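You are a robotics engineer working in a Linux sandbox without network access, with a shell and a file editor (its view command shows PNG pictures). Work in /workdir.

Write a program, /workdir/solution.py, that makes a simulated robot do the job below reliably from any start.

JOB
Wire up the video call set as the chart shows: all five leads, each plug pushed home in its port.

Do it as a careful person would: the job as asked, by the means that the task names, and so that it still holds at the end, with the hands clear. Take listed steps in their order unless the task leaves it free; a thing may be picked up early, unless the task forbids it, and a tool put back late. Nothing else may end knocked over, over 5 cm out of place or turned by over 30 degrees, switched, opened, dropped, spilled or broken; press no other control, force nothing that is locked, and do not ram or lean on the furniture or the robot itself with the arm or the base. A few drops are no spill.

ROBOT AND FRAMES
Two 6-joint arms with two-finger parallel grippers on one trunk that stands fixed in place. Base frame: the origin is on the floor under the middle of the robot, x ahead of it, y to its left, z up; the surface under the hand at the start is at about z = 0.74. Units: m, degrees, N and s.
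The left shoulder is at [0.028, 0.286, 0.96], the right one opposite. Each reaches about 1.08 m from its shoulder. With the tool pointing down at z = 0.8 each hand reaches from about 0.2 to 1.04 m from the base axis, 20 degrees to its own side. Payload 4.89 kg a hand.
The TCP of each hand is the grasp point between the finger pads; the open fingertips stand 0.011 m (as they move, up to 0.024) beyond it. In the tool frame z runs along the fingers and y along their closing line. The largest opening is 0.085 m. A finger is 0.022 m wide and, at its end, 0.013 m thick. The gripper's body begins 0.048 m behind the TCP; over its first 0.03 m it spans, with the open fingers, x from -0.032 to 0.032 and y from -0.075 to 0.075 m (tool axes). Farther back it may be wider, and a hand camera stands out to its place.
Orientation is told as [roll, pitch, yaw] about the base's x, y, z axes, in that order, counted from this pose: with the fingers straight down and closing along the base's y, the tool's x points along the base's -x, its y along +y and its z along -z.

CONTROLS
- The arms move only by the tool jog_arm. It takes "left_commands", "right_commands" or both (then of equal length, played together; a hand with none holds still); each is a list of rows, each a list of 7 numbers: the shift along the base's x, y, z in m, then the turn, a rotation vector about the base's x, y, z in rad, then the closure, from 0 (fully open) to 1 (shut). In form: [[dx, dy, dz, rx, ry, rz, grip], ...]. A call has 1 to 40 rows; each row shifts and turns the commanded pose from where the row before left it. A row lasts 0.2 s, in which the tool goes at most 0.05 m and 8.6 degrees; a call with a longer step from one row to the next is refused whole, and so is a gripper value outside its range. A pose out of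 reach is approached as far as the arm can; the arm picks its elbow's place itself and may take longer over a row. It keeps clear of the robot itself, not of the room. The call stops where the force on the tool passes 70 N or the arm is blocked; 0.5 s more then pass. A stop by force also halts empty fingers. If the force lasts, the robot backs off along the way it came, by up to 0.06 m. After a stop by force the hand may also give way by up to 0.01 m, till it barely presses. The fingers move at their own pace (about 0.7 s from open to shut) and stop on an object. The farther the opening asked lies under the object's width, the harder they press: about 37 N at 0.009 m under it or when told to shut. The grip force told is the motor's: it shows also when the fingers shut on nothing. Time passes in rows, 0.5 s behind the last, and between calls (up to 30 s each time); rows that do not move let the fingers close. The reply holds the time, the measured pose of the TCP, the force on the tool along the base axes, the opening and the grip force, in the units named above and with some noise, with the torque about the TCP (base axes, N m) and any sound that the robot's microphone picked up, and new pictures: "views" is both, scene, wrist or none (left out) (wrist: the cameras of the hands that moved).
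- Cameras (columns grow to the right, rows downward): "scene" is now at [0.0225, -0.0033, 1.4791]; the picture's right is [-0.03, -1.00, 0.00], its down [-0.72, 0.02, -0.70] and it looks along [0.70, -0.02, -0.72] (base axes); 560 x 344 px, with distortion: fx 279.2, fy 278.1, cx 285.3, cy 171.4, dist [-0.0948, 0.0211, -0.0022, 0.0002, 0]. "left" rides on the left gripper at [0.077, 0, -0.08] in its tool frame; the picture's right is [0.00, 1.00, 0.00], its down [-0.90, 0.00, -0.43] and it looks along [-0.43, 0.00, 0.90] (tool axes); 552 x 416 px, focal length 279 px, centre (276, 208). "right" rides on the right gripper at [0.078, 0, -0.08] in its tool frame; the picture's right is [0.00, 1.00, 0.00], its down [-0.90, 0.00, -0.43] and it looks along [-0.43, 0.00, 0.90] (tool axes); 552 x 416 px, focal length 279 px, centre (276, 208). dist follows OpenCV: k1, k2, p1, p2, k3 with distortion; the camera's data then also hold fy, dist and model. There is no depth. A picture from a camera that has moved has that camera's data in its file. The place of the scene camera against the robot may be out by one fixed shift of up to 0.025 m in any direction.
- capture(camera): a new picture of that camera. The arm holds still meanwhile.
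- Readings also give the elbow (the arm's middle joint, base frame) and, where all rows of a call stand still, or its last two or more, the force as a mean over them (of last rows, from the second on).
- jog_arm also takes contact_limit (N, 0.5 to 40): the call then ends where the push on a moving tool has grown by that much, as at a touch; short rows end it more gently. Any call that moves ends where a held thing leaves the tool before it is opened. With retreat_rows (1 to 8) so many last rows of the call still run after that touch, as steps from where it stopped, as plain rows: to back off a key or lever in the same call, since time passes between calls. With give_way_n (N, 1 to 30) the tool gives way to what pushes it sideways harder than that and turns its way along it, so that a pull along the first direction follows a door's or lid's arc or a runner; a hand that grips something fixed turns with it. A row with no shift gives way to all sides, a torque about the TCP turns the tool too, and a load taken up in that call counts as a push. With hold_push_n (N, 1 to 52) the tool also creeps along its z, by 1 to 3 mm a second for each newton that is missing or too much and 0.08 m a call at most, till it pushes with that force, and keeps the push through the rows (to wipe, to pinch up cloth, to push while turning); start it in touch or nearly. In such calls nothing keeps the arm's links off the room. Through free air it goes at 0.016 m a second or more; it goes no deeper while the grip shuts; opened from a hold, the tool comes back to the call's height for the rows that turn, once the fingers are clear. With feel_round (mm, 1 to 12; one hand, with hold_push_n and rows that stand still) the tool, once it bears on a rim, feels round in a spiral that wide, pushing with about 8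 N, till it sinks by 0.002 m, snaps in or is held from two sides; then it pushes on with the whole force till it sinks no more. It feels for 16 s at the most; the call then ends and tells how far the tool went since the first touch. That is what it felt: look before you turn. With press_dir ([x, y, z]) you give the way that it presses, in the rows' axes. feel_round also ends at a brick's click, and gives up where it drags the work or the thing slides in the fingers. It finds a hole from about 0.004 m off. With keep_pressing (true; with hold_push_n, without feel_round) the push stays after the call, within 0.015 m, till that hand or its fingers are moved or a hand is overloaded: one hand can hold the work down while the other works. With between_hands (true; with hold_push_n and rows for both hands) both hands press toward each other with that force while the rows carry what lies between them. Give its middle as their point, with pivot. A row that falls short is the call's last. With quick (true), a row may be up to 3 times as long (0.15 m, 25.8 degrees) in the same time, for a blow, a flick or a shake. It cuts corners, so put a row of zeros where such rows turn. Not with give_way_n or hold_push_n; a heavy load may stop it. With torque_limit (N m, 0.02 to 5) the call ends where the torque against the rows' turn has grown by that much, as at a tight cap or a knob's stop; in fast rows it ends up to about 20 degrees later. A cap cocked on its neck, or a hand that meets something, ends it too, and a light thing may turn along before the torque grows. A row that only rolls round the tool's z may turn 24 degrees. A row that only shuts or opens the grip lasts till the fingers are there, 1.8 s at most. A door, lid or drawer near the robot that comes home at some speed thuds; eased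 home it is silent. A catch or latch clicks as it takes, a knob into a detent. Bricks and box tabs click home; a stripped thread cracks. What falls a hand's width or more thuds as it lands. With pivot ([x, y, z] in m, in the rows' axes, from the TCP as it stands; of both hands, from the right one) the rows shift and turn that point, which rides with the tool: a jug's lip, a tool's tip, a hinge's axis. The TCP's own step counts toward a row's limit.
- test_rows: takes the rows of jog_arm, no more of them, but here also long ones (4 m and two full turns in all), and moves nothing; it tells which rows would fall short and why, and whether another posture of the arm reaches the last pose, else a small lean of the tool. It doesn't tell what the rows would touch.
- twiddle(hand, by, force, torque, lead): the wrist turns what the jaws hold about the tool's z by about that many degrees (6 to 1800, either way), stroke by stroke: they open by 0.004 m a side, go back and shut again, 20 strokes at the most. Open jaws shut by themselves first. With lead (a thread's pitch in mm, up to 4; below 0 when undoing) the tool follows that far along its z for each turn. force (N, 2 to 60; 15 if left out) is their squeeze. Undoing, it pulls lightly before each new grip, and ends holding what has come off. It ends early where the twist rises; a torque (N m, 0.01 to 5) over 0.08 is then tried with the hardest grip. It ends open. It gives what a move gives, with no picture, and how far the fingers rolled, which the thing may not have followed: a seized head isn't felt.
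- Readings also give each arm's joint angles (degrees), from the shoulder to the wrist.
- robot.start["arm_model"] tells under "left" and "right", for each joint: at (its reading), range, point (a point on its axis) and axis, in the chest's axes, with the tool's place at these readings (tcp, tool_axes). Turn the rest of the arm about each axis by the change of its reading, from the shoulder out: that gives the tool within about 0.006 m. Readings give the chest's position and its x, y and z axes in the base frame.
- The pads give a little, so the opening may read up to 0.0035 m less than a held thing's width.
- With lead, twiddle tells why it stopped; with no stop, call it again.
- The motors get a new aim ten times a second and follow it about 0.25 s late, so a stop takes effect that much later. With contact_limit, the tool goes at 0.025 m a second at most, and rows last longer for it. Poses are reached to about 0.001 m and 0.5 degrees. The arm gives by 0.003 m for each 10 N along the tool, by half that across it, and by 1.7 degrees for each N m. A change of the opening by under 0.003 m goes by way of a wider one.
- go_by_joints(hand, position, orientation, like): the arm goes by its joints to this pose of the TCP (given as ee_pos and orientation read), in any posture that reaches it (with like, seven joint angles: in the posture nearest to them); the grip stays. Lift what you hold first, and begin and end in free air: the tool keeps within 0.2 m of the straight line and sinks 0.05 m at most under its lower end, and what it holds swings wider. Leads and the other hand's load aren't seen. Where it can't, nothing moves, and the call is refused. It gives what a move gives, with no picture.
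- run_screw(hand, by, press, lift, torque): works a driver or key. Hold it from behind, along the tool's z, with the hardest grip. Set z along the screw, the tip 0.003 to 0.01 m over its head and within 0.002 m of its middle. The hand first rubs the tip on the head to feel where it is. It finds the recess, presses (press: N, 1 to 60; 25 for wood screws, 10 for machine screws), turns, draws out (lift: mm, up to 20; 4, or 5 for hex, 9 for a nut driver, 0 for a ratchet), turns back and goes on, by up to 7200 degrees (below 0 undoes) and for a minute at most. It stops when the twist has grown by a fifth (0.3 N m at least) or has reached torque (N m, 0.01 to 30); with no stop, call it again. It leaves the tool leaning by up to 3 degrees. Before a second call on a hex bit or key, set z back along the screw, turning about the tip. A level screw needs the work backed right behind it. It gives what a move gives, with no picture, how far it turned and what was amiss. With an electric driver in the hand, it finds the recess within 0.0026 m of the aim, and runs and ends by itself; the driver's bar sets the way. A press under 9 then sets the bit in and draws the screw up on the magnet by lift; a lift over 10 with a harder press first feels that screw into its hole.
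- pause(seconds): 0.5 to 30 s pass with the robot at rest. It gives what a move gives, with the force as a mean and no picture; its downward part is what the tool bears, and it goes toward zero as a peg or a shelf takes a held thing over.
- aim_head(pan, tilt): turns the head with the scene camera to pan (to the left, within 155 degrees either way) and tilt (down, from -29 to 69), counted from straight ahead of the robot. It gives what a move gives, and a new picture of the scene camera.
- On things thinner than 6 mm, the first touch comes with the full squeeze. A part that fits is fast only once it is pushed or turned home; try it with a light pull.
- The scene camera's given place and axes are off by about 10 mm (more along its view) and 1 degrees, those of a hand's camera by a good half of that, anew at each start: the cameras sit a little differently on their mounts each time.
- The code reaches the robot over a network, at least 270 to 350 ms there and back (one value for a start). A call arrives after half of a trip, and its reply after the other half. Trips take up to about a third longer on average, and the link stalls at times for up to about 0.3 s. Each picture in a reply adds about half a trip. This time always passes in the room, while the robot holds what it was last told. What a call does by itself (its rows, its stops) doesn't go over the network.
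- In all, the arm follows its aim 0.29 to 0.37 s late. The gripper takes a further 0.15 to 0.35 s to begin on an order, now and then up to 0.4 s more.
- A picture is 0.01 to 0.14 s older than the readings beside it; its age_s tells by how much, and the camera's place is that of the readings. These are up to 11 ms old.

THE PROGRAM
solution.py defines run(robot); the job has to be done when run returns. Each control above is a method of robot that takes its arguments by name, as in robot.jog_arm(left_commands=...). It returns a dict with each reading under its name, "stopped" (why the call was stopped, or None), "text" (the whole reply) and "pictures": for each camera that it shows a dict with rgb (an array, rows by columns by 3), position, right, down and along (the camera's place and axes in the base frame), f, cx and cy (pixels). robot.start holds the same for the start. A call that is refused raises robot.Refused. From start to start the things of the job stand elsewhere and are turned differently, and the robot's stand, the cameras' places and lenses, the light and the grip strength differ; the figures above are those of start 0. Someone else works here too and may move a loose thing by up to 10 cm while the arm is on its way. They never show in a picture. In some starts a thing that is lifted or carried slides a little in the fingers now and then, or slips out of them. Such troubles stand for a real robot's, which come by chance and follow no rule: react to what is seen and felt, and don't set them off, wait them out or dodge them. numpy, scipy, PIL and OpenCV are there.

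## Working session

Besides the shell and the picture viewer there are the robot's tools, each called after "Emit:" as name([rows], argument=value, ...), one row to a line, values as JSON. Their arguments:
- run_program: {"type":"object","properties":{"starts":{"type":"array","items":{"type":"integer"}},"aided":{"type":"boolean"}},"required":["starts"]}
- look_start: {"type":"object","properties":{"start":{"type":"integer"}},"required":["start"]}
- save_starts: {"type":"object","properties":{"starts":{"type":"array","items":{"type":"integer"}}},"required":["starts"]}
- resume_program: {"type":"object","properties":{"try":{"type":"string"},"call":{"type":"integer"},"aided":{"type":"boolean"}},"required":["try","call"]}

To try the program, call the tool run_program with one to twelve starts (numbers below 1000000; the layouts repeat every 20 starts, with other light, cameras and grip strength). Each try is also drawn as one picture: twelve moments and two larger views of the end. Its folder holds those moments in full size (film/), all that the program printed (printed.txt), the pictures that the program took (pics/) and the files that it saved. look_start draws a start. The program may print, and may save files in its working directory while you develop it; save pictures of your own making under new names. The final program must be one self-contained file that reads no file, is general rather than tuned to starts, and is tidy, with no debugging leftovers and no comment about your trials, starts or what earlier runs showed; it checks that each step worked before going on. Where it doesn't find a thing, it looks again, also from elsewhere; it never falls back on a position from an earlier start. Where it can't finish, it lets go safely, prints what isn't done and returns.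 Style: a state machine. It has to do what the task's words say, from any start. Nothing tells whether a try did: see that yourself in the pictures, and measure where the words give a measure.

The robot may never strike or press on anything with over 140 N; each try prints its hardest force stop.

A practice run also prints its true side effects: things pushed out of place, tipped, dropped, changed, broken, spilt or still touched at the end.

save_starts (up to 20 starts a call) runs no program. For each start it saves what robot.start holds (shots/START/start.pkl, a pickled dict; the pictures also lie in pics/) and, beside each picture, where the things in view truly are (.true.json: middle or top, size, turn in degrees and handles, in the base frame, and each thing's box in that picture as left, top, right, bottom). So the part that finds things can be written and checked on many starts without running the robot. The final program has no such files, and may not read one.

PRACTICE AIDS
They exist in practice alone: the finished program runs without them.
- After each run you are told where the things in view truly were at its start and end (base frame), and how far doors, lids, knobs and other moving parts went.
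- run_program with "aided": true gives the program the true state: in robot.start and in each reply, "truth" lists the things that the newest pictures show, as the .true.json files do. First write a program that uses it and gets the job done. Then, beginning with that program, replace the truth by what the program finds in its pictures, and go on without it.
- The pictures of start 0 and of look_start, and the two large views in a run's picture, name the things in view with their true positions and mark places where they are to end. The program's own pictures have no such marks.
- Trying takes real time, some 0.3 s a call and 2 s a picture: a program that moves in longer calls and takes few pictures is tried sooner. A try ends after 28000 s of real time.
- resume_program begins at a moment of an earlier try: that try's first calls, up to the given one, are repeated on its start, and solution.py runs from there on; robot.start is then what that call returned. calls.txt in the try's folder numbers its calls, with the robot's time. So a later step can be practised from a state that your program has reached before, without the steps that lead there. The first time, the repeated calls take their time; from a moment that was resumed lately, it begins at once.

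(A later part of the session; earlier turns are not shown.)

Emit:
run_program(starts=[100,101,102,103,104,105,106,107,108,109,110,111])

```text
start 100: the program ran to its end; ended at 557 s after 242 calls; force stops 0; side effects: none; picture: runs/024_start100/film.png
truly, at the start (base frame, m): green lead middle [0.584, 0.083, 0.742]; green plug middle [0.715, 0.106, 0.745], turned -93.0 degrees; green plug middle [0.713, 0.032, 0.745], turned -103.0 degrees; red lead middle [0.645, 0.259, 0.742]; red plug middle [0.774, 0.23, 0.745], turned -116.0 degrees; red plug middle [0.748, 0.176, 0.745], turned -116.0 degrees; blue lead middle [0.659, 0.049, 0.743]; blue plug middle [0.787, 0.072, 0.745], turned -89.0 degrees; blue plug middle [0.79, 0.012, 0.745], turned -95.0 degrees; yellow lead middle [0.574, -0.235, 0.743]; yellow plug middle [0.703, -0.19, 0.746], turned -84.0 degrees; yellow plug middle [0.705, -0.25, 0.746], turned -78.0 degrees; white lead middle [0.679, -0.209, 0.742]; white plug middle [0.802, -0.165, 0.746], turned -84.0 degrees; white plug middle [0.812, -0.224, 0.746], turned -83.0 degrees; power supply middle [0.67, 0.4, 0.781], turned 0.0 degrees
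truly, at the end (base frame, m): green lead middle [0.731, 0.151, 0.755]; green plug middle [0.853, 0.092, 0.77], turned -90.0 degrees; red lead middle [0.725, 0.116, 0.754]; red plug middle [0.849, 0.176, 0.77], turned -90.0 degrees; red plug middle [0.849, 0.032, 0.77], turned -90.0 degrees; blue lead middle [0.723, -0.072, 0.754]; blue plug middle [0.85, -0.028, 0.77], turned -90.0 degrees; blue plug middle [0.851, -0.108, 0.77], turned -90.0 degrees; yellow lead middle [0.726, -0.246, 0.753]; yellow plug middle [0.854, -0.167, 0.77], turned -90.0 degrees; yellow plug middle [0.854, -0.307, 0.77], turned -90.0 degrees; white lead middle [0.725, -0.297, 0.754]; white plug middle [0.851, -0.228, 0.77], turned -90.0 degrees; white plug middle [0.851, -0.368, 0.77], turned -90.0 degrees; power supply middle [0.67, 0.4, 0.781], turned 0.0 degrees; blue drive middle [0.76, -0.54, 0.748], turned -94.0 degrees
All five leads are plugged in.

start 101: the program ran to its end; ended at 595 s after 263 calls; force stops 0; side effects: none; picture: runs/024_start101/film.png
truly, at the start (base frame, m): green lead middle [0.654, 0.111, 0.742]; green plug middle [0.753, 0.202, 0.745], turned -61.0 degrees; green plug middle [0.783, 0.149, 0.745], turned -61.0 degrees; red lead middle [0.555, 0.368, 0.742]; red plug middle [0.688, 0.371, 0.745], turned -102.0 degrees; red plug middle [0.675, 0.312, 0.745], turned -102.0 degrees; blue lead middle [0.61, 0.012, 0.742]; blue plug middle [0.729, 0.07, 0.745], turned -77.0 degrees; blue plug middle [0.743, 0.012, 0.745], turned -77.0 degrees; yellow lead middle [0.506, -0.281, 0.743]; yellow plug middle [0.618, -0.207, 0.747], turned -66.0 degrees; yellow plug middle [0.639, -0.259, 0.746], turned -68.0 degrees; white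 lead middle [0.644, -0.162, 0.742]; white plug middle [0.74, -0.071, 0.746], turned -59.0 degrees; white plug middle [0.77, -0.123, 0.746], turned -59.0 degrees; power supply middle [0.62, 0.5, 0.781], turned 0.0 degrees
truly, at the end (base frame, m): green lead middle [0.684, 0.245, 0.753]; green plug middle [0.803, 0.358, 0.77], turned -90.0 degrees; green plug middle [0.803, 0.192, 0.77], turned -90.0 degrees; red lead middle [0.674, 0.211, 0.754]; red plug middle [0.799, 0.276, 0.77], turned -90.0 degrees; red plug middle [0.799, 0.132, 0.77], turned -90.0 degrees; blue lead middle [0.673, 0.027, 0.754]; blue plug middle [0.8, 0.072, 0.77], turned -90.0 degrees; blue plug middle [0.801, -0.008, 0.77], turned -90.0 degrees; yellow lead middle [0.675, -0.132, 0.755]; yellow plug middle [0.803, -0.068, 0.77], turned -90.0 degrees; yellow plug middle [0.803, -0.208, 0.77], turned -90.0 degrees; white lead middle [0.675, -0.197, 0.753]; white plug middle [0.801, -0.128, 0.77], turned -90.0 degrees; white plug middle [0.801, -0.268, 0.77], turned -90.0 degrees; power supply middle [0.62, 0.5, 0.781], turned 0.0 degrees
All five leads are plugged in.

start 102: the program ran to its end; ended at 665 s after 304 calls; force stops 0; side effects: none; picture: runs/024_start102/film.png
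truly, at the start (base frame, m): green lead middle [0.495, 0.186, 0.742]; green plug middle [0.622, 0.235, 0.745], turned -85.0 degrees; green plug middle [0.627, 0.175, 0.745], turned -85.0 degrees; red lead middle [0.369, 0.253, 0.742]; red plug middle [0.496, 0.291, 0.745], turned -86.0 degrees; red plug middle [0.5, 0.231, 0.745], turned -86.0 degrees; blue lead middle [0.455, -0.021, 0.742]; blue plug middle [0.574, 0.049, 0.745], turned -72.0 degrees; blue plug middle [0.582, -0.011, 0.745], turned -70.0 degrees; yellow lead middle [0.492, -0.169, 0.742]; yellow plug middle [0.631, -0.173, 0.746], turned -117.0 degrees; yellow plug middle [0.604, -0.227, 0.746], turned -117.0 degrees; white lead middle [0.414, -0.1, 0.743]; white plug middle [0.538, -0.068, 0.746], turned -89.0 degrees; white plug middle [0.549, -0.125, 0.746], turned -92.0 degrees; processor middle [0.715, 0.495, 0.761], turned -90.0 degrees
truly, at the end (base frame, m): green lead middle [0.533, 0.245, 0.754]; green plug middle [0.653, 0.358, 0.77], turned -90.0 degrees; green plug middle [0.653, 0.192, 0.77], turned -90.0 degrees; red lead middle [0.525, 0.212, 0.755]; red plug middle [0.649, 0.276, 0.771], turned -90.0 degrees; red plug middle [0.649, 0.132, 0.77], turned -90.0 degrees; blue lead middle [0.523, 0.037, 0.754]; blue plug middle [0.651, 0.072, 0.77], turned -90.0 degrees; blue plug middle [0.651, -0.008, 0.77], turned -90.0 degrees; yellow lead middle [0.533, -0.17, 0.753]; yellow plug middle [0.654, -0.068, 0.77], turned -90.0 degrees; yellow plug middle [0.654, -0.208, 0.77], turned -90.0 degrees; white lead middle [0.525, -0.194, 0.754]; white plug middle [0.651, -0.128, 0.77], turned -90.0 degrees; white plug middle [0.651, -0.268, 0.77], turned -90.0 degrees; power supply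 middle [0.47, 0.5, 0.781], turned 0.0 degrees
All five leads are plugged in.

start 103: the program ran to its end; ended at 528 s after 226 calls; force stops 0; side effects: none; picture: runs/024_start103/film.png
truly, at the start (base frame, m): green lead middle [0.61, 0.212, 0.742]; green plug middle [0.744, 0.226, 0.745], turned -97.0 degrees; green plug middle [0.737, 0.167, 0.745], turned -97.0 degrees; red lead middle [0.622, 0.363, 0.742]; red plug middle [0.736, 0.43, 0.745], turned -73.0 degrees; red plug middle [0.754, 0.373, 0.745], turned -73.0 degrees; blue lead middle [0.66, -0.042, 0.743]; blue plug middle [0.752, 0.046, 0.745], turned -64.0 degrees; blue plug middle [0.791, -0.001, 0.745], turned -59.0 degrees; yellow lead middle [0.652, -0.228, 0.742]; yellow plug middle [0.767, -0.158, 0.746], turned -71.0 degrees; yellow plug middle [0.787, -0.215, 0.746], turned -72.0 degrees; white lead middle [0.545, -0.101, 0.742]; white plug middle [0.659, -0.033, 0.746], turned -71.0 degrees; white plug middle [0.677, -0.09, 0.746], turned -72.0 degrees; power supply middle [0.62, 0.55, 0.781], turned 0.0 degrees
truly, at the end (base frame, m): green lead middle [0.677, 0.316, 0.754]; green plug middle [0.803, 0.408, 0.77], turned -90.0 degrees; green plug middle [0.803, 0.242, 0.77], turned -90.0 degrees; red lead middle [0.682, 0.287, 0.752]; red plug middle [0.799, 0.326, 0.77], turned -90.0 degrees; red plug middle [0.799, 0.182, 0.769], turned -90.0 degrees; blue lead middle [0.673, 0.086, 0.754]; blue plug middle [0.8, 0.122, 0.77], turned -90.0 degrees; blue plug middle [0.8, 0.042, 0.77], turned -90.0 degrees; yellow lead middle [0.679, -0.112, 0.753]; yellow plug middle [0.804, -0.018, 0.77], turned -90.0 degrees; yellow plug middle [0.804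, -0.158, 0.77], turned -90.0 degrees; white lead middle [0.675, -0.138, 0.754]; white plug middle [0.801, -0.078, 0.77], turned -90.0 degrees; white plug middle [0.801, -0.218, 0.77], turned -90.0 degrees; power supply middle [0.62, 0.55, 0.781], turned 0.0 degrees
All five leads are plugged in.

start 104: the program ran to its end; ended at 650 s after 292 calls; force stops 0; side effects: none; picture: runs/024_start104/film.png
truly, at the start (base frame, m): green lead middle [0.597, 0.093, 0.742]; green plug middle [0.689, 0.055, 0.745], turned -89.0 degrees; green plug middle [0.691, -0.005, 0.745], turned -89.0 degrees; red lead middle [0.53, 0.268, 0.742]; red plug middle [0.662, 0.286, 0.745], turned -96.0 degrees; red plug middle [0.656, 0.226, 0.745], turned -96.0 degrees; blue lead middle [0.478, 0.036, 0.742]; blue plug middle [0.61, 0.054, 0.745], turned -95.0 degrees; blue plug middle [0.604, -0.006, 0.745], turned -95.0 degrees; yellow lead middle [0.455, -0.297, 0.742]; yellow plug middle [0.555, -0.207, 0.746], turned -61.0 degrees; yellow plug middle [0.585, -0.259, 0.746], turned -61.0 degrees; white lead middle [0.591, -0.168, 0.742]; white plug middle [0.707, -0.153, 0.746], turned -75.0 degrees; white plug middle [0.723, -0.211, 0.746], turned -75.0 degrees; power supply middle [0.57, 0.45, 0.781], turned 0.0 degrees
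truly, at the end (base frame, m): green lead middle [0.67, 0.198, 0.776]; green plug middle [0.753, 0.308, 0.77], turned -89.0 degrees; green plug middle [0.753, 0.142, 0.77], turned -89.0 degrees; red lead middle [0.624, 0.153, 0.755]; red plug middle [0.749, 0.226, 0.771], turned -90.0 degrees; red plug middle [0.749, 0.082, 0.77], turned -90.0 degrees; blue lead middle [0.623, -0.023, 0.754]; blue plug middle [0.751, 0.022, 0.77], turned -90.0 degrees; blue plug middle [0.75, -0.058, 0.77], turned -90.0 degrees; yellow lead middle [0.625, -0.188, 0.754]; yellow plug middle [0.754, -0.118, 0.77], turned -90.0 degrees; yellow plug middle [0.754, -0.258, 0.77], turned -90.0 degrees; white lead middle [0.636, -0.21, 0.754]; white plug middle [0.751, -0.178, 0.77], turned -90.0 degrees; white plug middle [0.751, -0.318, 0.77], turned -90.0 degrees; power supply middle [0.57, 0.45, 0.781], turned 0.0 degrees
All five leads are plugged in.

start 105: the program ran to its end; ended at 558 s after 235 calls; force stops 0; side effects: none; picture: runs/024_start105/film.png
truly, at the start (base frame, m): green lead middle [0.603, 0.125, 0.742]; green plug middle [0.723, 0.184, 0.745], turned -74.0 degrees; green plug middle [0.739, 0.127, 0.745], turned -78.0 degrees; red lead middle [0.576, 0.217, 0.742]; red plug middle [0.674, 0.308, 0.745], turned -57.0 degrees; red plug middle [0.703, 0.255, 0.745], turned -60.0 degrees; blue lead middle [0.653, 0.04, 0.742]; blue plug middle [0.782, 0.072, 0.745], turned -89.0 degrees; blue plug middle [0.783, 0.012, 0.745], turned -89.0 degrees; yellow lead middle [0.534, -0.199, 0.742]; yellow plug middle [0.668, -0.186, 0.746], turned -97.0 degrees; yellow plug middle [0.66, -0.245, 0.746], turned -97.0 degrees; white lead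 middle [0.69, -0.118, 0.742]; white plug middle [0.789, -0.033, 0.746], turned -58.0 degrees; white plug middle [0.821, -0.084, 0.746], turned -58.0 degrees; orange drive middle [0.61, -0.44, 0.748], turned -87.0 degrees
truly, at the end (base frame, m): green lead middle [0.727, 0.266, 0.754]; green plug middle [0.853, 0.192, 0.77], turned -90.0 degrees; red lead middle [0.732, 0.237, 0.754]; red plug middle [0.849, 0.276, 0.77], turned -90.0 degrees; red plug middle [0.849, 0.132, 0.77], turned -91.0 degrees; blue lead middle [0.723, 0.027, 0.754]; blue plug middle [0.85, 0.072, 0.77], turned -90.0 degrees; blue plug middle [0.85, -0.008, 0.77], turned -90.0 degrees; yellow lead middle [0.726, -0.143, 0.754]; yellow plug middle [0.854, -0.068, 0.77], turned -90.0 degrees; yellow plug middle [0.854, -0.208, 0.77], turned -90.0 degrees; white lead middle [0.731, -0.169, 0.753]; white plug middle [0.851, -0.128, 0.77], turned -90.0 degrees; white plug middle [0.851, -0.268, 0.77], turned -91.0 degrees; power supply middle [0.67, 0.5, 0.781], turned 0.0 degrees; blue drive middle [0.76, -0.44, 0.748], turned -94.0 degrees
All five leads are plugged in.

start 106: the program ran to its end; ended at 545 s after 230 calls; force stops 0; side effects: none; picture: runs/024_start106/film.png
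truly, at the start (base frame, m): green lead middle [0.513, 0.099, 0.742]; green plug middle [0.639, 0.051, 0.745], turned -124.0 degrees; green plug middle [0.605, 0.001, 0.745], turned -124.0 degrees; red lead middle [0.539, 0.227, 0.742]; red plug middle [0.671, 0.209, 0.745], turned -111.0 degrees; red plug middle [0.649, 0.153, 0.745], turned -111.0 degrees; blue lead middle [0.53, -0.035, 0.742]; blue plug middle [0.657, -0.075, 0.745], turned -121.0 degrees; blue plug middle [0.626, -0.127, 0.745], turned -121.0 degrees; yellow lead middle [0.546, -0.364, 0.742]; yellow plug middle [0.678, -0.341, 0.746], turned -93.0 degrees; yellow plug middle [0.675, -0.401, 0.746], turned -93.0 degrees; white lead middle [0.468, -0.237, 0.742]; white plug middle [0.598, -0.21, 0.746], turned -91.0 degrees; white plug middle [0.597, -0.27, 0.746], turned -91.0 degrees; power supply middle [0.57, 0.35, 0.781], turned 0.0 degrees
truly, at the end (base frame, m): green lead middle [0.627, 0.115, 0.754]; green plug middle [0.753, 0.042, 0.77], turned -90.0 degrees; red lead middle [0.632, 0.086, 0.753]; red plug middle [0.749, 0.126, 0.77], turned -90.0 degrees; red plug middle [0.749, -0.018, 0.77], turned -91.0 degrees; blue lead middle [0.623, -0.123, 0.754]; blue plug middle [0.75, -0.078, 0.77], turned -90.0 degrees; blue plug middle [0.751, -0.158, 0.77], turned -90.0 degrees; yellow lead middle [0.626, -0.292, 0.754]; yellow plug middle [0.754, -0.218, 0.77], turned -90.0 degrees; yellow plug middle [0.754, -0.358, 0.77], turned -90.0 degrees; white lead middle [0.632, -0.316, 0.753]; white plug middle [0.751, -0.278, 0.77], turned -90.0 degrees; white plug middle [0.751, -0.418, 0.77], turned -91.0 degrees; power supply middle [0.57, 0.35, 0.781], turned 0.0 degrees; blue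 drive middle [0.66, -0.59, 0.748], turned -94.0 degrees
All five leads are plugged in.

start 107: the program ran to its end; ended at 543 s after 238 calls; force stops 0; side effects: none; picture: runs/024_start107/film.png
truly, at the start (base frame, m): green lead middle [0.565, 0.191, 0.742]; green plug middle [0.695, 0.227, 0.745], turned -87.0 degrees; green plug middle [0.698, 0.167, 0.745], turned -87.0 degrees; red lead middle [0.63, 0.38, 0.742]; red plug middle [0.762, 0.372, 0.745], turned -107.0 degrees; red plug middle [0.745, 0.314, 0.745], turned -107.0 degrees; blue lead middle [0.648, 0.032, 0.742]; blue plug middle [0.773, 0.075, 0.745], turned -84.0 degrees; blue plug middle [0.78, 0.015, 0.745], turned -84.0 degrees; yellow lead middle [0.638, -0.186, 0.742]; yellow plug middle [0.764, -0.234, 0.746], turned -124.0 degrees; yellow plug middle [0.731, -0.284, 0.746], turned -124.0 degrees; white lead middle [0.605, -0.047, 0.742]; white plug middle [0.735, -0.021, 0.746], turned -92.0 degrees; white plug middle [0.733, -0.081, 0.746], turned -92.0 degrees; power supply middle [0.62, 0.5, 0.781], turned 0.0 degrees
truly, at the end (base frame, m): green lead middle [0.677, 0.266, 0.754]; green plug middle [0.803, 0.192, 0.77], turned -90.0 degrees; red lead middle [0.682, 0.237, 0.754]; red plug middle [0.799, 0.276, 0.771], turned -91.0 degrees; red plug middle [0.799, 0.132, 0.77], turned -90.0 degrees; blue lead middle [0.673, 0.027, 0.754]; blue plug middle [0.801, 0.072, 0.77], turned -90.0 degrees; blue plug middle [0.8, -0.008, 0.77], turned -90.0 degrees; yellow lead middle [0.678, -0.157, 0.753]; yellow plug middle [0.804, -0.068, 0.77], turned -90.0 degrees; yellow plug middle [0.803, -0.208, 0.77], turned -90.0 degrees; white lead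 middle [0.676, -0.185, 0.755]; white plug middle [0.801, -0.128, 0.77], turned -90.0 degrees; white plug middle [0.801, -0.268, 0.77], turned -90.0 degrees; power supply middle [0.62, 0.5, 0.781], turned 0.0 degrees; blue drive middle [0.71, -0.44, 0.748], turned -94.0 degrees
All five leads are plugged in.

start 108: the program ran to its end; ended at 811 s after 354 calls; force stops 0; side effects: none; picture: runs/024_start108/film.png
truly, at the start (base frame, m): green lead middle [0.563, -0.01, 0.743]; green plug middle [0.667, 0.078, 0.745], turned -63.0 degrees; green plug middle [0.693, 0.022, 0.745], turned -62.0 degrees; red lead middle [0.623, 0.117, 0.742]; red plug middle [0.722, 0.204, 0.745], turned -62.0 degrees; red plug middle [0.75, 0.152, 0.745], turned -62.0 degrees; blue lead middle [0.585, -0.081, 0.743]; blue plug middle [0.714, -0.05, 0.745], turned -87.0 degrees; blue plug middle [0.715, -0.107, 0.745], turned -90.0 degrees; yellow lead middle [0.655, -0.439, 0.742]; yellow plug middle [0.751, -0.344, 0.746], turned -58.0 degrees; yellow plug middle [0.783, -0.395, 0.746], turned -58.0 degrees; white lead middle [0.635, -0.213, 0.742]; white plug middle [0.764, -0.183, 0.746], turned -90.0 degrees; white plug middle [0.764, -0.243, 0.746], turned -90.0 degrees; orange drive middle [0.56, -0.54, 0.748], turned -87.0 degrees
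truly, at the end (base frame, m): green lead middle [0.682, 0.148, 0.755]; green plug middle [0.803, 0.092, 0.77], turned -90.0 degrees; red lead middle [0.675, 0.114, 0.753]; red plug middle [0.799, 0.176, 0.77], turned -90.0 degrees; red plug middle [0.799, 0.032, 0.769], turned -90.0 degrees; blue lead middle [0.673, -0.063, 0.754]; blue plug middle [0.8, -0.028, 0.771], turned -90.0 degrees; blue plug middle [0.801, -0.107, 0.77], turned -90.0 degrees; yellow lead middle [0.68, -0.262, 0.753]; yellow plug middle [0.804, -0.168, 0.77], turned -90.0 degrees; yellow plug middle [0.804, -0.308, 0.77], turned -90.0 degrees; white lead middle [0.675, -0.288, 0.754]; white plug middle [0.801, -0.228, 0.77], turned -90.0 degrees; white plug middle [0.801, -0.368, 0.77], turned -90.0 degrees; power supply middle [0.62, 0.4, 0.781], turned 0.0 degrees; blue drive middle [0.71, -0.54, 0.748], turned -94.0 degrees
All five leads are plugged in.

start 109: the program ran to its end; ended at 777 s after 357 calls; force stops 0; side effects: none; picture: runs/024_start109/film.png
truly, at the start (base frame, m): green lead middle [0.641, 0.12, 0.742]; green plug middle [0.74, 0.213, 0.745], turned -59.0 degrees; green plug middle [0.769, 0.161, 0.745], turned -60.0 degrees; red lead middle [0.523, 0.271, 0.742]; red plug middle [0.654, 0.29, 0.745], turned -95.0 degrees; red plug middle [0.649, 0.23, 0.745], turned -95.0 degrees; blue lead middle [0.542, 0.041, 0.743]; blue plug middle [0.67, 0.052, 0.745], turned -97.0 degrees; blue plug middle [0.672, 0.006, 0.745], turned -94.0 degrees; yellow lead middle [0.51, -0.201, 0.742]; yellow plug middle [0.629, -0.139, 0.746], turned -75.0 degrees; yellow plug middle [0.645, -0.197, 0.746], turned -75.0 degrees; white lead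 middle [0.648, -0.059, 0.742]; white plug middle [0.778, -0.032, 0.746], turned -91.0 degrees; white plug middle [0.776, -0.092, 0.746], turned -91.0 degrees; orange drive middle [0.56, -0.49, 0.748], turned -87.0 degrees
truly, at the end (base frame, m): green lead middle [0.678, 0.209, 0.754]; green plug middle [0.803, 0.142, 0.77], turned -90.0 degrees; red lead middle [0.678, 0.179, 0.755]; red plug middle [0.799, 0.226, 0.77], turned -90.0 degrees; red plug middle [0.799, 0.082, 0.77], turned -90.0 degrees; blue lead middle [0.673, -0.023, 0.754]; blue plug middle [0.8, 0.022, 0.77], turned -90.0 degrees; blue plug middle [0.801, -0.058, 0.77], turned -90.0 degrees; yellow lead middle [0.676, -0.184, 0.752]; yellow plug middle [0.804, -0.118, 0.77], turned -90.0 degrees; yellow plug middle [0.804, -0.258, 0.77], turned -90.0 degrees; white lead middle [0.676, -0.255, 0.752]; white plug middle [0.801, -0.178, 0.77], turned -90.0 degrees; white plug middle [0.801, -0.318, 0.77], turned -90.0 degrees; power supply middle [0.62, 0.45, 0.781], turned 0.0 degrees; blue drive middle [0.71, -0.49, 0.748], turned -94.0 degrees
All five leads are plugged in.

start 110: the program ran to its end; ended at 533 s after 229 calls; force stops 0; side effects: none; picture: runs/024_start110/film.png
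truly, at the start (base frame, m): green lead middle [0.663, 0.074, 0.742]; green plug middle [0.789, 0.124, 0.745], turned -115.0 degrees; green plug middle [0.764, 0.069, 0.745], turned -115.0 degrees; red lead middle [0.565, 0.132, 0.742]; red plug middle [0.693, 0.166, 0.745], turned -88.0 degrees; red plug middle [0.695, 0.106, 0.745], turned -88.0 degrees; blue lead middle [0.593, -0.128, 0.742]; blue plug middle [0.724, -0.107, 0.745], turned -94.0 degrees; blue plug middle [0.72, -0.167, 0.745], turned -94.0 degrees; yellow lead middle [0.511, -0.382, 0.742]; yellow plug middle [0.626, -0.312, 0.746], turned -72.0 degrees; yellow plug middle [0.645, -0.369, 0.746], turned -72.0 degrees; white lead middle [0.518, -0.277, 0.742]; white plug middle [0.629, -0.204, 0.746], turned -70.0 degrees; white plug middle [0.65, -0.261, 0.746], turned -70.0 degrees; blue drive middle [0.71, -0.59, 0.748], turned -94.0 degrees
truly, at the end (base frame, m): green lead middle [0.7, 0.078, 0.755]; green plug middle [0.803, 0.042, 0.77], turned -90.0 degrees; red lead middle [0.674, 0.053, 0.754]; red plug middle [0.799, 0.126, 0.77], turned -90.0 degrees; red plug middle [0.799, -0.018, 0.77], turned -90.0 degrees; blue lead middle [0.673, -0.113, 0.755]; blue plug middle [0.8, -0.078, 0.77], turned -90.0 degrees; blue plug middle [0.801, -0.158, 0.77], turned -90.0 degrees; yellow lead middle [0.679, -0.308, 0.753]; yellow plug middle [0.804, -0.217, 0.77], turned -90.0 degrees; yellow plug middle [0.804, -0.357, 0.77], turned -90.0 degrees; white lead middle [0.676, -0.335, 0.755]; white plug middle [0.801, -0.278, 0.77], turned -90.0 degrees; white plug middle [0.801, -0.418, 0.77], turned -90.0 degrees; power supply middle [0.62, 0.35, 0.781], turned 0.0 degrees; blue drive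 middle [0.71, -0.59, 0.748], turned -94.0 degrees
All five leads are plugged in.

start 111: the program ran to its end; ended at 558 s after 231 calls; force stops 0; side effects: none; picture: runs/024_start111/film.png
truly, at the start (base frame, m): green lead middle [0.376, -0.019, 0.761]; green plug middle [0.505, 0.03, 0.745], turned 117.0 degrees; green plug middle [0.491, -0.072, 0.745], turned 39.0 degrees; red lead middle [0.486, 0.203, 0.742]; red plug middle [0.613, 0.166, 0.745], turned -119.0 degrees; red plug middle [0.584, 0.114, 0.745], turned -119.0 degrees; blue lead middle [0.499, -0.176, 0.742]; blue plug middle [0.615, -0.112, 0.745], turned -76.0 degrees; blue plug middle [0.631, -0.17, 0.745], turned -74.0 degrees; yellow lead middle [0.42, -0.407, 0.742]; yellow plug middle [0.553, -0.386, 0.746], turned -94.0 degrees; yellow plug middle [0.549, -0.446, 0.746], turned -94.0 degrees; white lead middle [0.406, -0.101, 0.743]; white plug middle [0.538, -0.098, 0.746], turned -100.0 degrees; white plug middle [0.527, -0.157, 0.747], turned -103.0 degrees; blue drive middle [0.56, -0.59, 0.748], turned -94.0 degrees
truly, at the end (base frame, m): green lead middle [0.528, 0.118, 0.767]; green plug middle [0.653, 0.208, 0.77], turned -102.0 degrees; green plug middle [0.653, 0.042, 0.77], turned -90.0 degrees; red lead middle [0.53, 0.082, 0.753]; red plug middle [0.649, 0.126, 0.77], turned -90.0 degrees; red plug middle [0.649, -0.018, 0.77], turned -90.0 degrees; blue lead middle [0.523, -0.113, 0.754]; blue plug middle [0.651, -0.078, 0.77], turned -90.0 degrees; blue plug middle [0.651, -0.158, 0.77], turned -90.0 degrees; yellow lead middle [0.525, -0.288, 0.752]; yellow plug middle [0.653, -0.217, 0.769], turned -91.0 degrees; yellow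 plug middle [0.654, -0.358, 0.77], turned -90.0 degrees; white lead middle [0.524, -0.351, 0.755]; white plug middle [0.651, -0.278, 0.77], turned -90.0 degrees; white plug middle [0.651, -0.418, 0.771], turned -90.0 degrees; power supply middle [0.47, 0.35, 0.781], turned 0.0 degrees
All five leads are plugged in.
```

View /workdir/runs/024_start104/film.png

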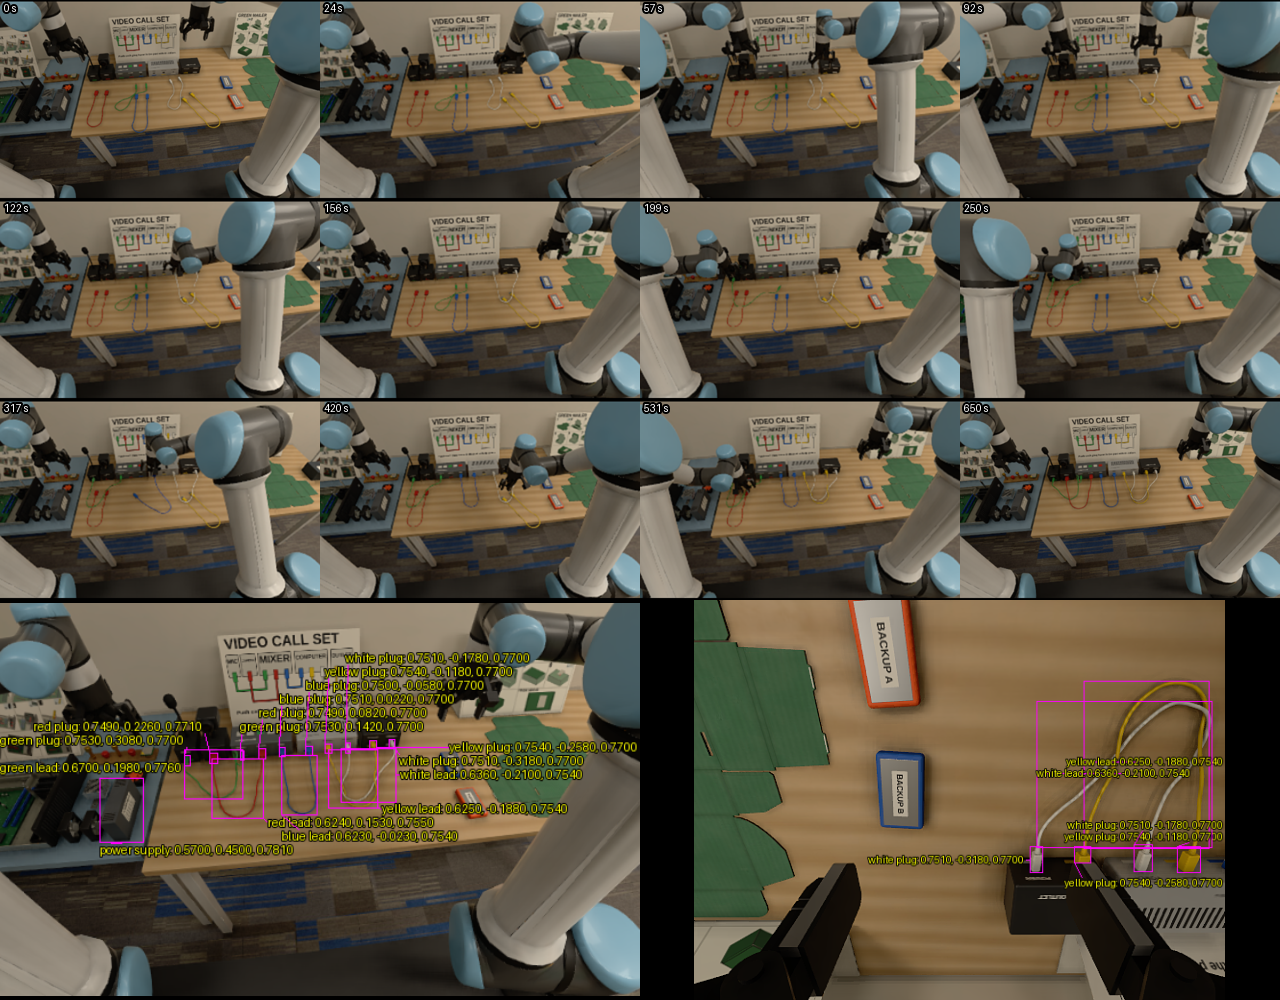

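```bash
cd /workdir && ls runs/024_start100 runs/024_start100/film; ls runs/024_start100/pics | tail -12; tail -25 runs/024_start100/calls.txt | cut -c1-220; cat runs/024_start100/printed.txt; sed -n 1000,1357p solution.py
```

```text
runs/024_start100:
calls.txt
film
film.png
pics
printed.txt
solution.py

runs/024_start100/film:
00_0s.png
01_24s.png
02_57s.png
03_87s.png
04_114s.png
05_148s.png
06_189s.png
07_238s.png
08_297s.png
09_373s.png
10_468s.png
11_557s.png
271_left.json
271_left.png
274_right.json
274_right.png
276_right.json
276_right.png
278_right.json
278_right.png
281_right.json
281_right.png
283_right.json
283_right.png
218 520.6 s capture
219 523.2 s jog_arm
220 523.5 s capture
221 525.6 s jog_arm
222 525.9 s capture
223 528.0 s jog_arm
224 528.3 s capture
225 531.3 s jog_arm
226 532.9 s jog_arm
227 533.2 s capture
228 535.1 s jog_arm
229 535.4 s capture
230 539.3 s jog_arm
231 542.9 s jog_arm
232 543.2 s capture
233 545.1 s jog_arm
234 545.5 s capture
235 547.4 s jog_arm
236 547.7 s capture
237 549.8 s jog_arm
238 550.1 s capture
239 552.0 s jog_arm
240 552.3 s capture
241 554.0 s jog_arm
242 556.4 s jog_arm
All five leads are plugged in.
        if any(doubts) and self.pushed_again[index] <= MAX_PUSHES:
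            return State.RESEAT
        return State.UNPLUG if all(doubts) or gap > 3 * HOME_TOLERANCE else None

    def open_ports(self, name):
        return [index for index in ports_of(name) if index not in self.seated]

    def plugs_in(self, views, name, needed=SURE):
        seats = [seat(self.row, index) for index in self.seated]
        found = distinct([plug for view in views for plug in find_plugs(view, name, self.row, seats, needed)])
        return [plug for plug in found if not any(
            plug.name == other.name and np.linalg.norm(plug.position - other.position) < 0.012
            for other in self.mistaken)]

    def search(self, name, thorough):
        """The lead's loose plugs; where the overviews miss one, it looks from nearer and from elsewhere."""
        views, ports = list(self.overviews.values()), self.open_ports(name)
        plugs = self.plugs_in(views, name)
        places = [(x, y + 0.04 * (self.rounds % 3 - 1)) for x in (-0.09, -0.22) for y in np.linspace(-0.31, 0.31, 6)]
        last_seen = np.mean([self.last_seen[index] for index in ports])
        places.sort(key=lambda place: np.hypot(place[0] + 0.1, place[1] - last_seen))
        for x, y in places if thorough else places[:3]:
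            if len(plugs) >= len(ports):
                break
            views.append(self.look_down(self.take_hand(y), x, y))
            plugs = distinct(plugs + self.plugs_in(views[-1:], name))
        if thorough and len(plugs) < len(ports):
            self.seated |= {index for index in ports if self.port_gap(index) is not None}
            plugs = self.plugs_in(views, name, DOUBTFUL)
        return plugs[:len(self.open_ports(name))]

    def find_loose(self, thorough):
        """The loose plugs under the ports that they are to go to, so that a lead's two ends don't cross."""
        loose = {}
        for name in filter(self.open_ports, KINDS):
            plugs = sorted(self.search(name, thorough), key=lambda plug: -self.row.from_base(plug.position)[1])
            loose.update(zip(self.open_ports(name), plugs))
        self.last_seen.update({index: self.row.from_base(plug.position)[1] for index, plug in loose.items()})
        return loose

    def clutter(self, plug, cables=np.zeros((0, 3))):
        others = [other for other in self.loose.values() if np.linalg.norm(other.position - plug.position) > 0.008]
        return Clutter(self.row, plug, others, self.seated, cables)

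    def failures(self, plug):
        """How often this plug was tried where it lies now."""
        return sum(np.linalg.norm(place - plug.position) < 0.018 for place in self.tried.get(plug.name, []))

    def holds_plug(self):
        return -0.002 < self.hand.width - self.plug.size[1] < 0.0015

    def place_for(self, plug):
        """The tool's pose that puts the held plug where that one is."""
        axes = plug.axes @ self.held.axes.T
        return plug.position - axes @ self.held.position, axes

    def home_pose(self):
        """The tool's pose with the held plug home in its port."""
        place, axes = self.place_for(seat(self.row, self.port))
        return place + UP * TIP_SAG, axes

    def free_place(self, toward=None):
        cables = find_cables(self.overviews[self.hand], self.row, self.plug, (0.002, 0.02))
        if self.plug.name != self.lead:
            cables = np.vstack([cables, final_course(self.row, self.lead)])
        return self.clutter(self.plug, cables).free_place(toward) + UP * self.plug.size[2] / 2

    def lower(self, place, step, leeway=0.0):
        """Lowers the hand, easing off at a touch; returns whether it got within leeway of the place."""
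        hand = self.hand
        if hand.move(place, step=step, contact_limit=4.5):
            return True
        hand.move(hand.aim + UP * 1.2 * MM)
        return hand.aim[2] < place[2] + leeway

    def centre_on_plug(self):
        """Looks between the hovering fingers and follows a shifted plug; returns whether it can be gripped."""
        hand, grip, plug = self.hand, self.grip, self.plug
        view = hand.look()
        view.is_shaded = True
        seen = follow(plug, view)
        if seen.quality < 0.6:
            return plug.fill(view)[0] > 0.25
        along, across, _ = (seen.points((grip.point - plug.position) @ plug.axes) - grip.point) @ plug.axes
        if not -0.005 < along < 0.012 or abs(wrapped(seen.yaw - plug.yaw)) > 20.0:
            return False
        if abs(across) < 0.002:
            return True
        grip.point = grip.point + across * heading(plug.yaw + 90.0)
        return ((abs(across) < 0.005 or self.around.has_room(grip)) and hand.move(hand.aim + UP * 1.5 * MM)
                and hand.move(grip.tcp(grip.hover + 1.5 * MM), step=0.004, contact_limit=5))

    def give_up(self):
        self.rise(self.hand)
        return State.OVERVIEW

    def let_go(self):
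        """Opens till the fingers are free of whatever they held, and draws back."""
        hand = self.hand
        for _ in range(3):
            hand.move(opening=min(hand.width + 2 * RELEASE_GAP, FULL_OPENING), rest=4)
            if hand.squeeze < 1.5:
                break
        hand.move(hand.aim - hand.aim_axes[:, 2] * 0.04, step=0.01)
        self.held = None
        return self.give_up()

    def grip_in_port(self):
        """Grips a plug in its port, deep and from wide in case it sags or is askew; returns whether it holds."""
        hand = self.hand = self.take_hand(self.row.places()[self.port])
        plug = self.plug
        grip = Grip(self.row, plug.points(-0.003 * AHEAD), plug.yaw, 15.0, *plug.size[1:])
        place = grip.tcp(PORT_HEIGHT - 0.012)
        hand.move(place - grip.axes[:, 2] * 0.055, grip.axes, grip.width + 0.02, rest=3)
        if not hand.move(place, step=0.004, contact_limit=4):
            return False
        hand.move(opening=0.0, rest=4)
        self.held = Plug(plug.name, (plug.position - hand.aim) @ hand.aim_axes * [1, 0, 1], hand.aim_axes.T @ plug.axes)
        return self.holds_plug()

    # ------------------------------------------------------------ states

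    def survey(self):
        """Finds the row of boxes, and measures it and the cameras' mounts from several sides."""
        for x, z in ((0.55, 1.0), (0.48, 1.05), (0.60, 1.05)):
            views = []
            for hand in self.hands:
                hand.move(np.array([x, 0.2 * hand.side, z]), tool_axes(0.0, 22.0), FULL_OPENING)
                views.append(hand.look())
                place_camera(views[-1])
            row, strips = find_row(views)
            if strips < 4.0 or len(adjust(row, views, 0.015)) < 5:
                continue
            self.row = row
            for hand in self.hands:
                for yaw, tilt, (back, y, height) in ((0, 0, (0.11, 0.17, 0.17)), (25, 30, (0.10, 0.14, 0.09)),
                                                     (0, 15, (0.07, 0.17, 0.06))):
                    self.travel(hand, (-back, y * hand.side, height), tilt, yaw * hand.side)
                    views.append(hand.look())
                self.park(hand)
            adjust(row, views, 0.004)
            misses = adjust(row, views, 0.002)
            if len(misses) >= 20 and np.median(abs(misses)) < 0.8:
                return State.OVERVIEW
        self.row = None
        return State.FINISH

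    def overview(self):
        """Checks that the seated plugs are still in, finds the loose ones and picks the next."""
        self.rounds += 1
        if self.rounds > MAX_ROUNDS or self.row is None:
            return State.FINISH
        for hand in sorted(self.hands, key=lambda hand: hand is not self.hand):
            self.travel(hand, (-0.10, 0.19 * hand.side, 0.235), -5.0)
            self.overviews[hand] = hand.look()
        for index in sorted(self.seated):
            in_view = max(min(seat(self.row, index).fill(view)) for view in self.overviews.values())
            if in_view < 0.3 and self.port_gap(index) is None:
                self.seated.remove(index)
        if len(self.seated) == len(PORTS):
            return State.FINAL_CHECK
        loose = self.loose = self.find_loose(False) or self.find_loose(True)
        if not loose:
            self.rounds, self.mistaken = self.rounds + 5, []
            return State.OVERVIEW
        order = lead_order(self.row, loose, self.seated)
        port = min(loose, key=lambda index: 7 * order.index(loose[index].name) + self.failures(loose[index])
                   + 3.5 * approaches_partner(self.row, loose, index))
        self.lead = loose[port].name
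        in_way = [index for index, plug in loose.items() if plug.name != self.lead and self.failures(plug) < 5
                  and any(lies_before(self.row, plug, other) for other in self.open_ports(self.lead))]
        self.port = in_way[0] if in_way else port
        return State.INSPECT

    def inspect(self):
        """Looks at the plug from above and plans the grip: for the port if there is room, else to lay it free."""
        sought = self.loose[self.port]
        x, y, _ = self.row.from_base(sought.position)
        self.hand = self.take_hand(y, self.row.places()[self.port])
        view = self.look_down(self.hand, x, y)
        fits = self.plugs_in([view], sought.name) + [locate(sought, view, self.row)]
        self.plug = max(fits, key=lambda plug: plug.quality * (np.linalg.norm(plug.position - sought.position) < 0.015))
        is_clear = self.plug.quality > DOUBTFUL
        plug = self.loose[self.port] = self.plug if is_clear else sought
        over = sorted((index for index in self.seated if lies_before(self.row, plug, index)),
                      key=lambda index: abs(self.row.places()[index] - y))
        attempt = self.failures(plug)
        self.tried.setdefault(plug.name, []).append(plug.position)
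        plans = [(State.UNPLUG, over if attempt < 2 else [], False)]
        if is_clear:
            clutter = self.around = self.clutter(plug, find_cables(view, self.row, plug, (0.002, 0.017, 0.032)))
            to_port = clutter.port_grips(self.port) if plug.name == self.lead else []
            to_shift, on_cable = clutter.shift_grips(), clutter.cable_grips(view)
            plans = [(State.CARRY, to_port, False), (State.CARRY, to_port, True), (State.SET_DOWN, to_shift, False),
                     (State.UNPLUG, over, False), (State.SET_DOWN, to_shift, True), (State.PULL_CLEAR, on_cable, False),
                     (State.SET_DOWN, to_shift[::-1], True), (State.PULL_CLEAR, on_cable[3:], True)]
        plans = [plan for plan in plans if plan[1]]
        if not plans:
            self.mistaken.append(sought)
            return State.OVERVIEW
        self.purpose, grips, wary = plans[attempt % len(plans)]
        if self.purpose is State.UNPLUG:
            self.port = over[0]
            return State.UNPLUG
        if self.purpose is State.PULL_CLEAR:
            self.grip = grips[0]
            clutter.plan_entry(self.grip, clutter.cables)
        else:
            self.grip = clutter.best(grips, wary)
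        return State.APPROACH

    def approach(self):
        """Brings the open fingers just above their place, pushing cables aside, and checks that the plug is there."""
        hand, grip = self.hand, self.grip
        entry, opening = (np.zeros(3), grip.opening) if grip.entry is None else (grip.entry, 0.002)
        hand.move(grip.tcp(TRAVEL_HEIGHT) + entry, grip.axes, opening, rest=3)
        arrived = (hand.is_at(grip.tcp(TRAVEL_HEIGHT) + entry, grip.axes)
                   and self.lower(grip.tcp(grip.hover) + entry, 0.005, 0.003))
        if arrived and grip.entry is not None:
            arrived = (hand.move(grip.tcp(grip.hover), step=0.004, contact_limit=5)
                       and hand.move(opening=grip.opening, rest=3))
        if arrived and self.purpose is not State.PULL_CLEAR:
            arrived = self.centre_on_plug()
        return State.GRASP if arrived else self.give_up()

    def grasp(self):
        """Lowers and shuts the fingers, checks what they hold, and brings it out from under whatever hangs over it."""
        hand, grip, plug = self.hand, self.grip, self.plug
        if not self.lower(grip.tcp(), 0.003, grip.height - grip.clearance - 0.003):
            return self.give_up()
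        hand.move(opening=0.0, rest=4)
        lying = turn("z", grip.yaw + 180.0 * (abs(wrapped(plug.yaw - grip.yaw)) > 90.0))
        middle = np.r_[plug.position[:2], self.row.table + plug.size[2] / 2]
        self.held = Plug(plug.name, (middle - hand.aim) @ hand.aim_axes * [1, 0, 1], hand.aim_axes.T @ lying)
        if hand.width < 0.0015 or hand.width > grip.width + 0.0015:
            return self.let_go()
        if grip.exits:
            hand.move(hand.aim + UP * 0.007, step=0.004)
        for step in grip.exits:
            hand.move(hand.aim + step, step=0.005, contact_limit=4)
        return State.SET_DOWN if self.purpose is State.CARRY and not self.holds_plug() else self.purpose

    def carry(self):
        """Lifts the plug and brings it before its port."""
        hand, ahead = self.hand, heading(self.row.yaw)
        self.snapped.discard(self.port)
        self.pushed_again[self.port] = 0
        home, axes = self.home_pose()
        before = home - ahead * self.plug.kind.tip
        height = home[2] + CARRY_HEIGHT - PORT_HEIGHT
        for place, turned in ((np.r_[hand.aim[:2], height], None), (np.r_[(before - 0.025 * ahead)[:2], height], axes),
                              (before - 0.008 * ahead, axes)):
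            if not (hand.move(place, turned, step=0.01, contact_limit=4) and self.holds_plug()):
                return State.SET_DOWN
        return State.INSERT

    def is_latched(self, home):
        """Whether the plug has snapped in, or else is all the way in and withstands a light pull."""
        hand, ahead = self.hand, heading(self.row.yaw)
        if hand.heard_snap or (hand.position - home) @ ahead < -0.005:
            return hand.heard_snap
        for _ in range(14):
            hand.move(hand.aim - ahead * (0.6 * MM + 0.15 * MM * max(-hand.force @ ahead, 0.0)), rest=3)
            if hand.force @ ahead > 3.5:
                hand.move(hand.aim + ahead * 0.002)
                return True
            if (hand.position - home) @ ahead < -0.007:
                break
        return False

    def insert(self):
        """Pushes the plug home; if its tip meets the box's front instead, feels round for the port."""
        hand, ahead = self.hand, heading(self.row.yaw)
        home, _ = self.home_pose()
        hand.heard_snap = False
        hand.move(home + ahead * 0.008, step=0.002, rest=0, contact_limit=PUSH_FORCE)
        if self.is_latched(home):
            return State.RELEASE
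        if self.holds_plug():
            hand.move(hand.aim - ahead * 0.002)
            hand.move(rest=2, feel_round=5, hold_push_n=PUSH_FORCE, press_dir=ahead.tolist())
            if self.is_latched(home):
                return State.RELEASE
        self.seated.discard(self.port)
        hand.move(home - ahead * (self.plug.kind.tip + 0.025), step=0.004, contact_limit=12)
        return State.SET_DOWN

    def release(self):
        """Lets go of the plug in its port. One that has not snapped in may only be jammed, so it is checked at once."""
        if self.hand.heard_snap:
            self.snapped.add(self.port)
        self.seated.add(self.port)
        self.loose.pop(self.port, None)
        self.let_go()
        return State.OVERVIEW if self.port in self.snapped else self.remedy(self.port) or State.OVERVIEW

    def set_down(self):
        """Lays the plug on a free spot, heading for the boxes as nearly as the wrist allows, to be gripped anew."""
        hand, row = self.hand, self.row
        if hand.width < 0.002:
            return self.let_go()
        reversal = 0.0 if self.held.axes[0, 0] < 0 else np.copysign(180.0 - MAX_YAW, self.plug.yaw)
        place, axes = self.place_for(Plug(self.plug.name, self.free_place(), turn("z", row.yaw + reversal)))
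        above = np.r_[place[:2], place[2] + 0.06]
        hand.move(np.r_[hand.aim[:2], above[2]], step=0.01, contact_limit=5)
        hand.move(above, axes, step=0.01, contact_limit=5)
        self.lower(np.r_[hand.aim[:2], place[2]], 0.005)
        if self.purpose is State.SET_DOWN and abs(hand.width - self.grip.width) < 0.002:
            self.tried[self.plug.name] = []
        return self.let_go()

    def unplug(self):
        """Takes out a plug that hems in a loose one, to lay it aside till that one is gone."""
        self.plug = seat(self.row, self.port)
        if not self.grip_in_port():
            return self.let_go()
        way = -heading(self.row.yaw) * (self.plug.kind.tip + 0.012)
        if not self.hand.move(self.hand.aim + way, step=0.002, contact_limit=PUSH_FORCE):
            return self.let_go()
        self.seated.remove(self.port)
        return State.SET_DOWN

    def pull_clear(self):
        """Draws a hemmed-in plug into the open by its cable."""
        hand = self.hand
        way = (self.free_place((self.grip.point - self.plug.position) * [1, 1, 0]) - self.plug.position) * [1, 1, 0]
        hand.move(hand.aim + UP * 0.005, step=0.0025)
        start = hand.aim
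        if not (hand.move(start + 0.3 * way, step=0.001, contact_limit=2.5)
                and hand.move(start + way, step=0.002, contact_limit=2.5)):
            hand.move(hand.aim - 0.02 * way / np.linalg.norm(way), step=0.004)
        return self.let_go()

    def final_check(self):
        """Looks closely at every port."""
        return next(filter(None, map(self.remedy, range(len(PORTS)))), State.FINISH)

    def reseat(self):
        """Grips a plug that may not be home in its port, to push it again."""
        self.lead = self.plug.name
        return State.INSERT if self.grip_in_port() else self.let_go()

    def finish(self):
        """Takes the hands away and tells what isn't done."""
        if self.row is None:
            print("Not done: the row of boxes was not found, so no lead is plugged in.")
            return
        for hand in self.hands:
            self.park(hand)
        faults = [f"port {index + 1} has no {name} plug" if index not in self.seated
                  else f"the plug of port {index + 1} stands out" for index, (name, _) in enumerate(PORTS)
                  if index not in self.seated or (self.gaps.get(index) or 0.0) > HOME_TOLERANCE]
        print("Not done (ports counted from the left): " + ", ".join(faults) if faults
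              else "All five leads are plugged in.")


def run(robot):
    Job(robot).run()
```

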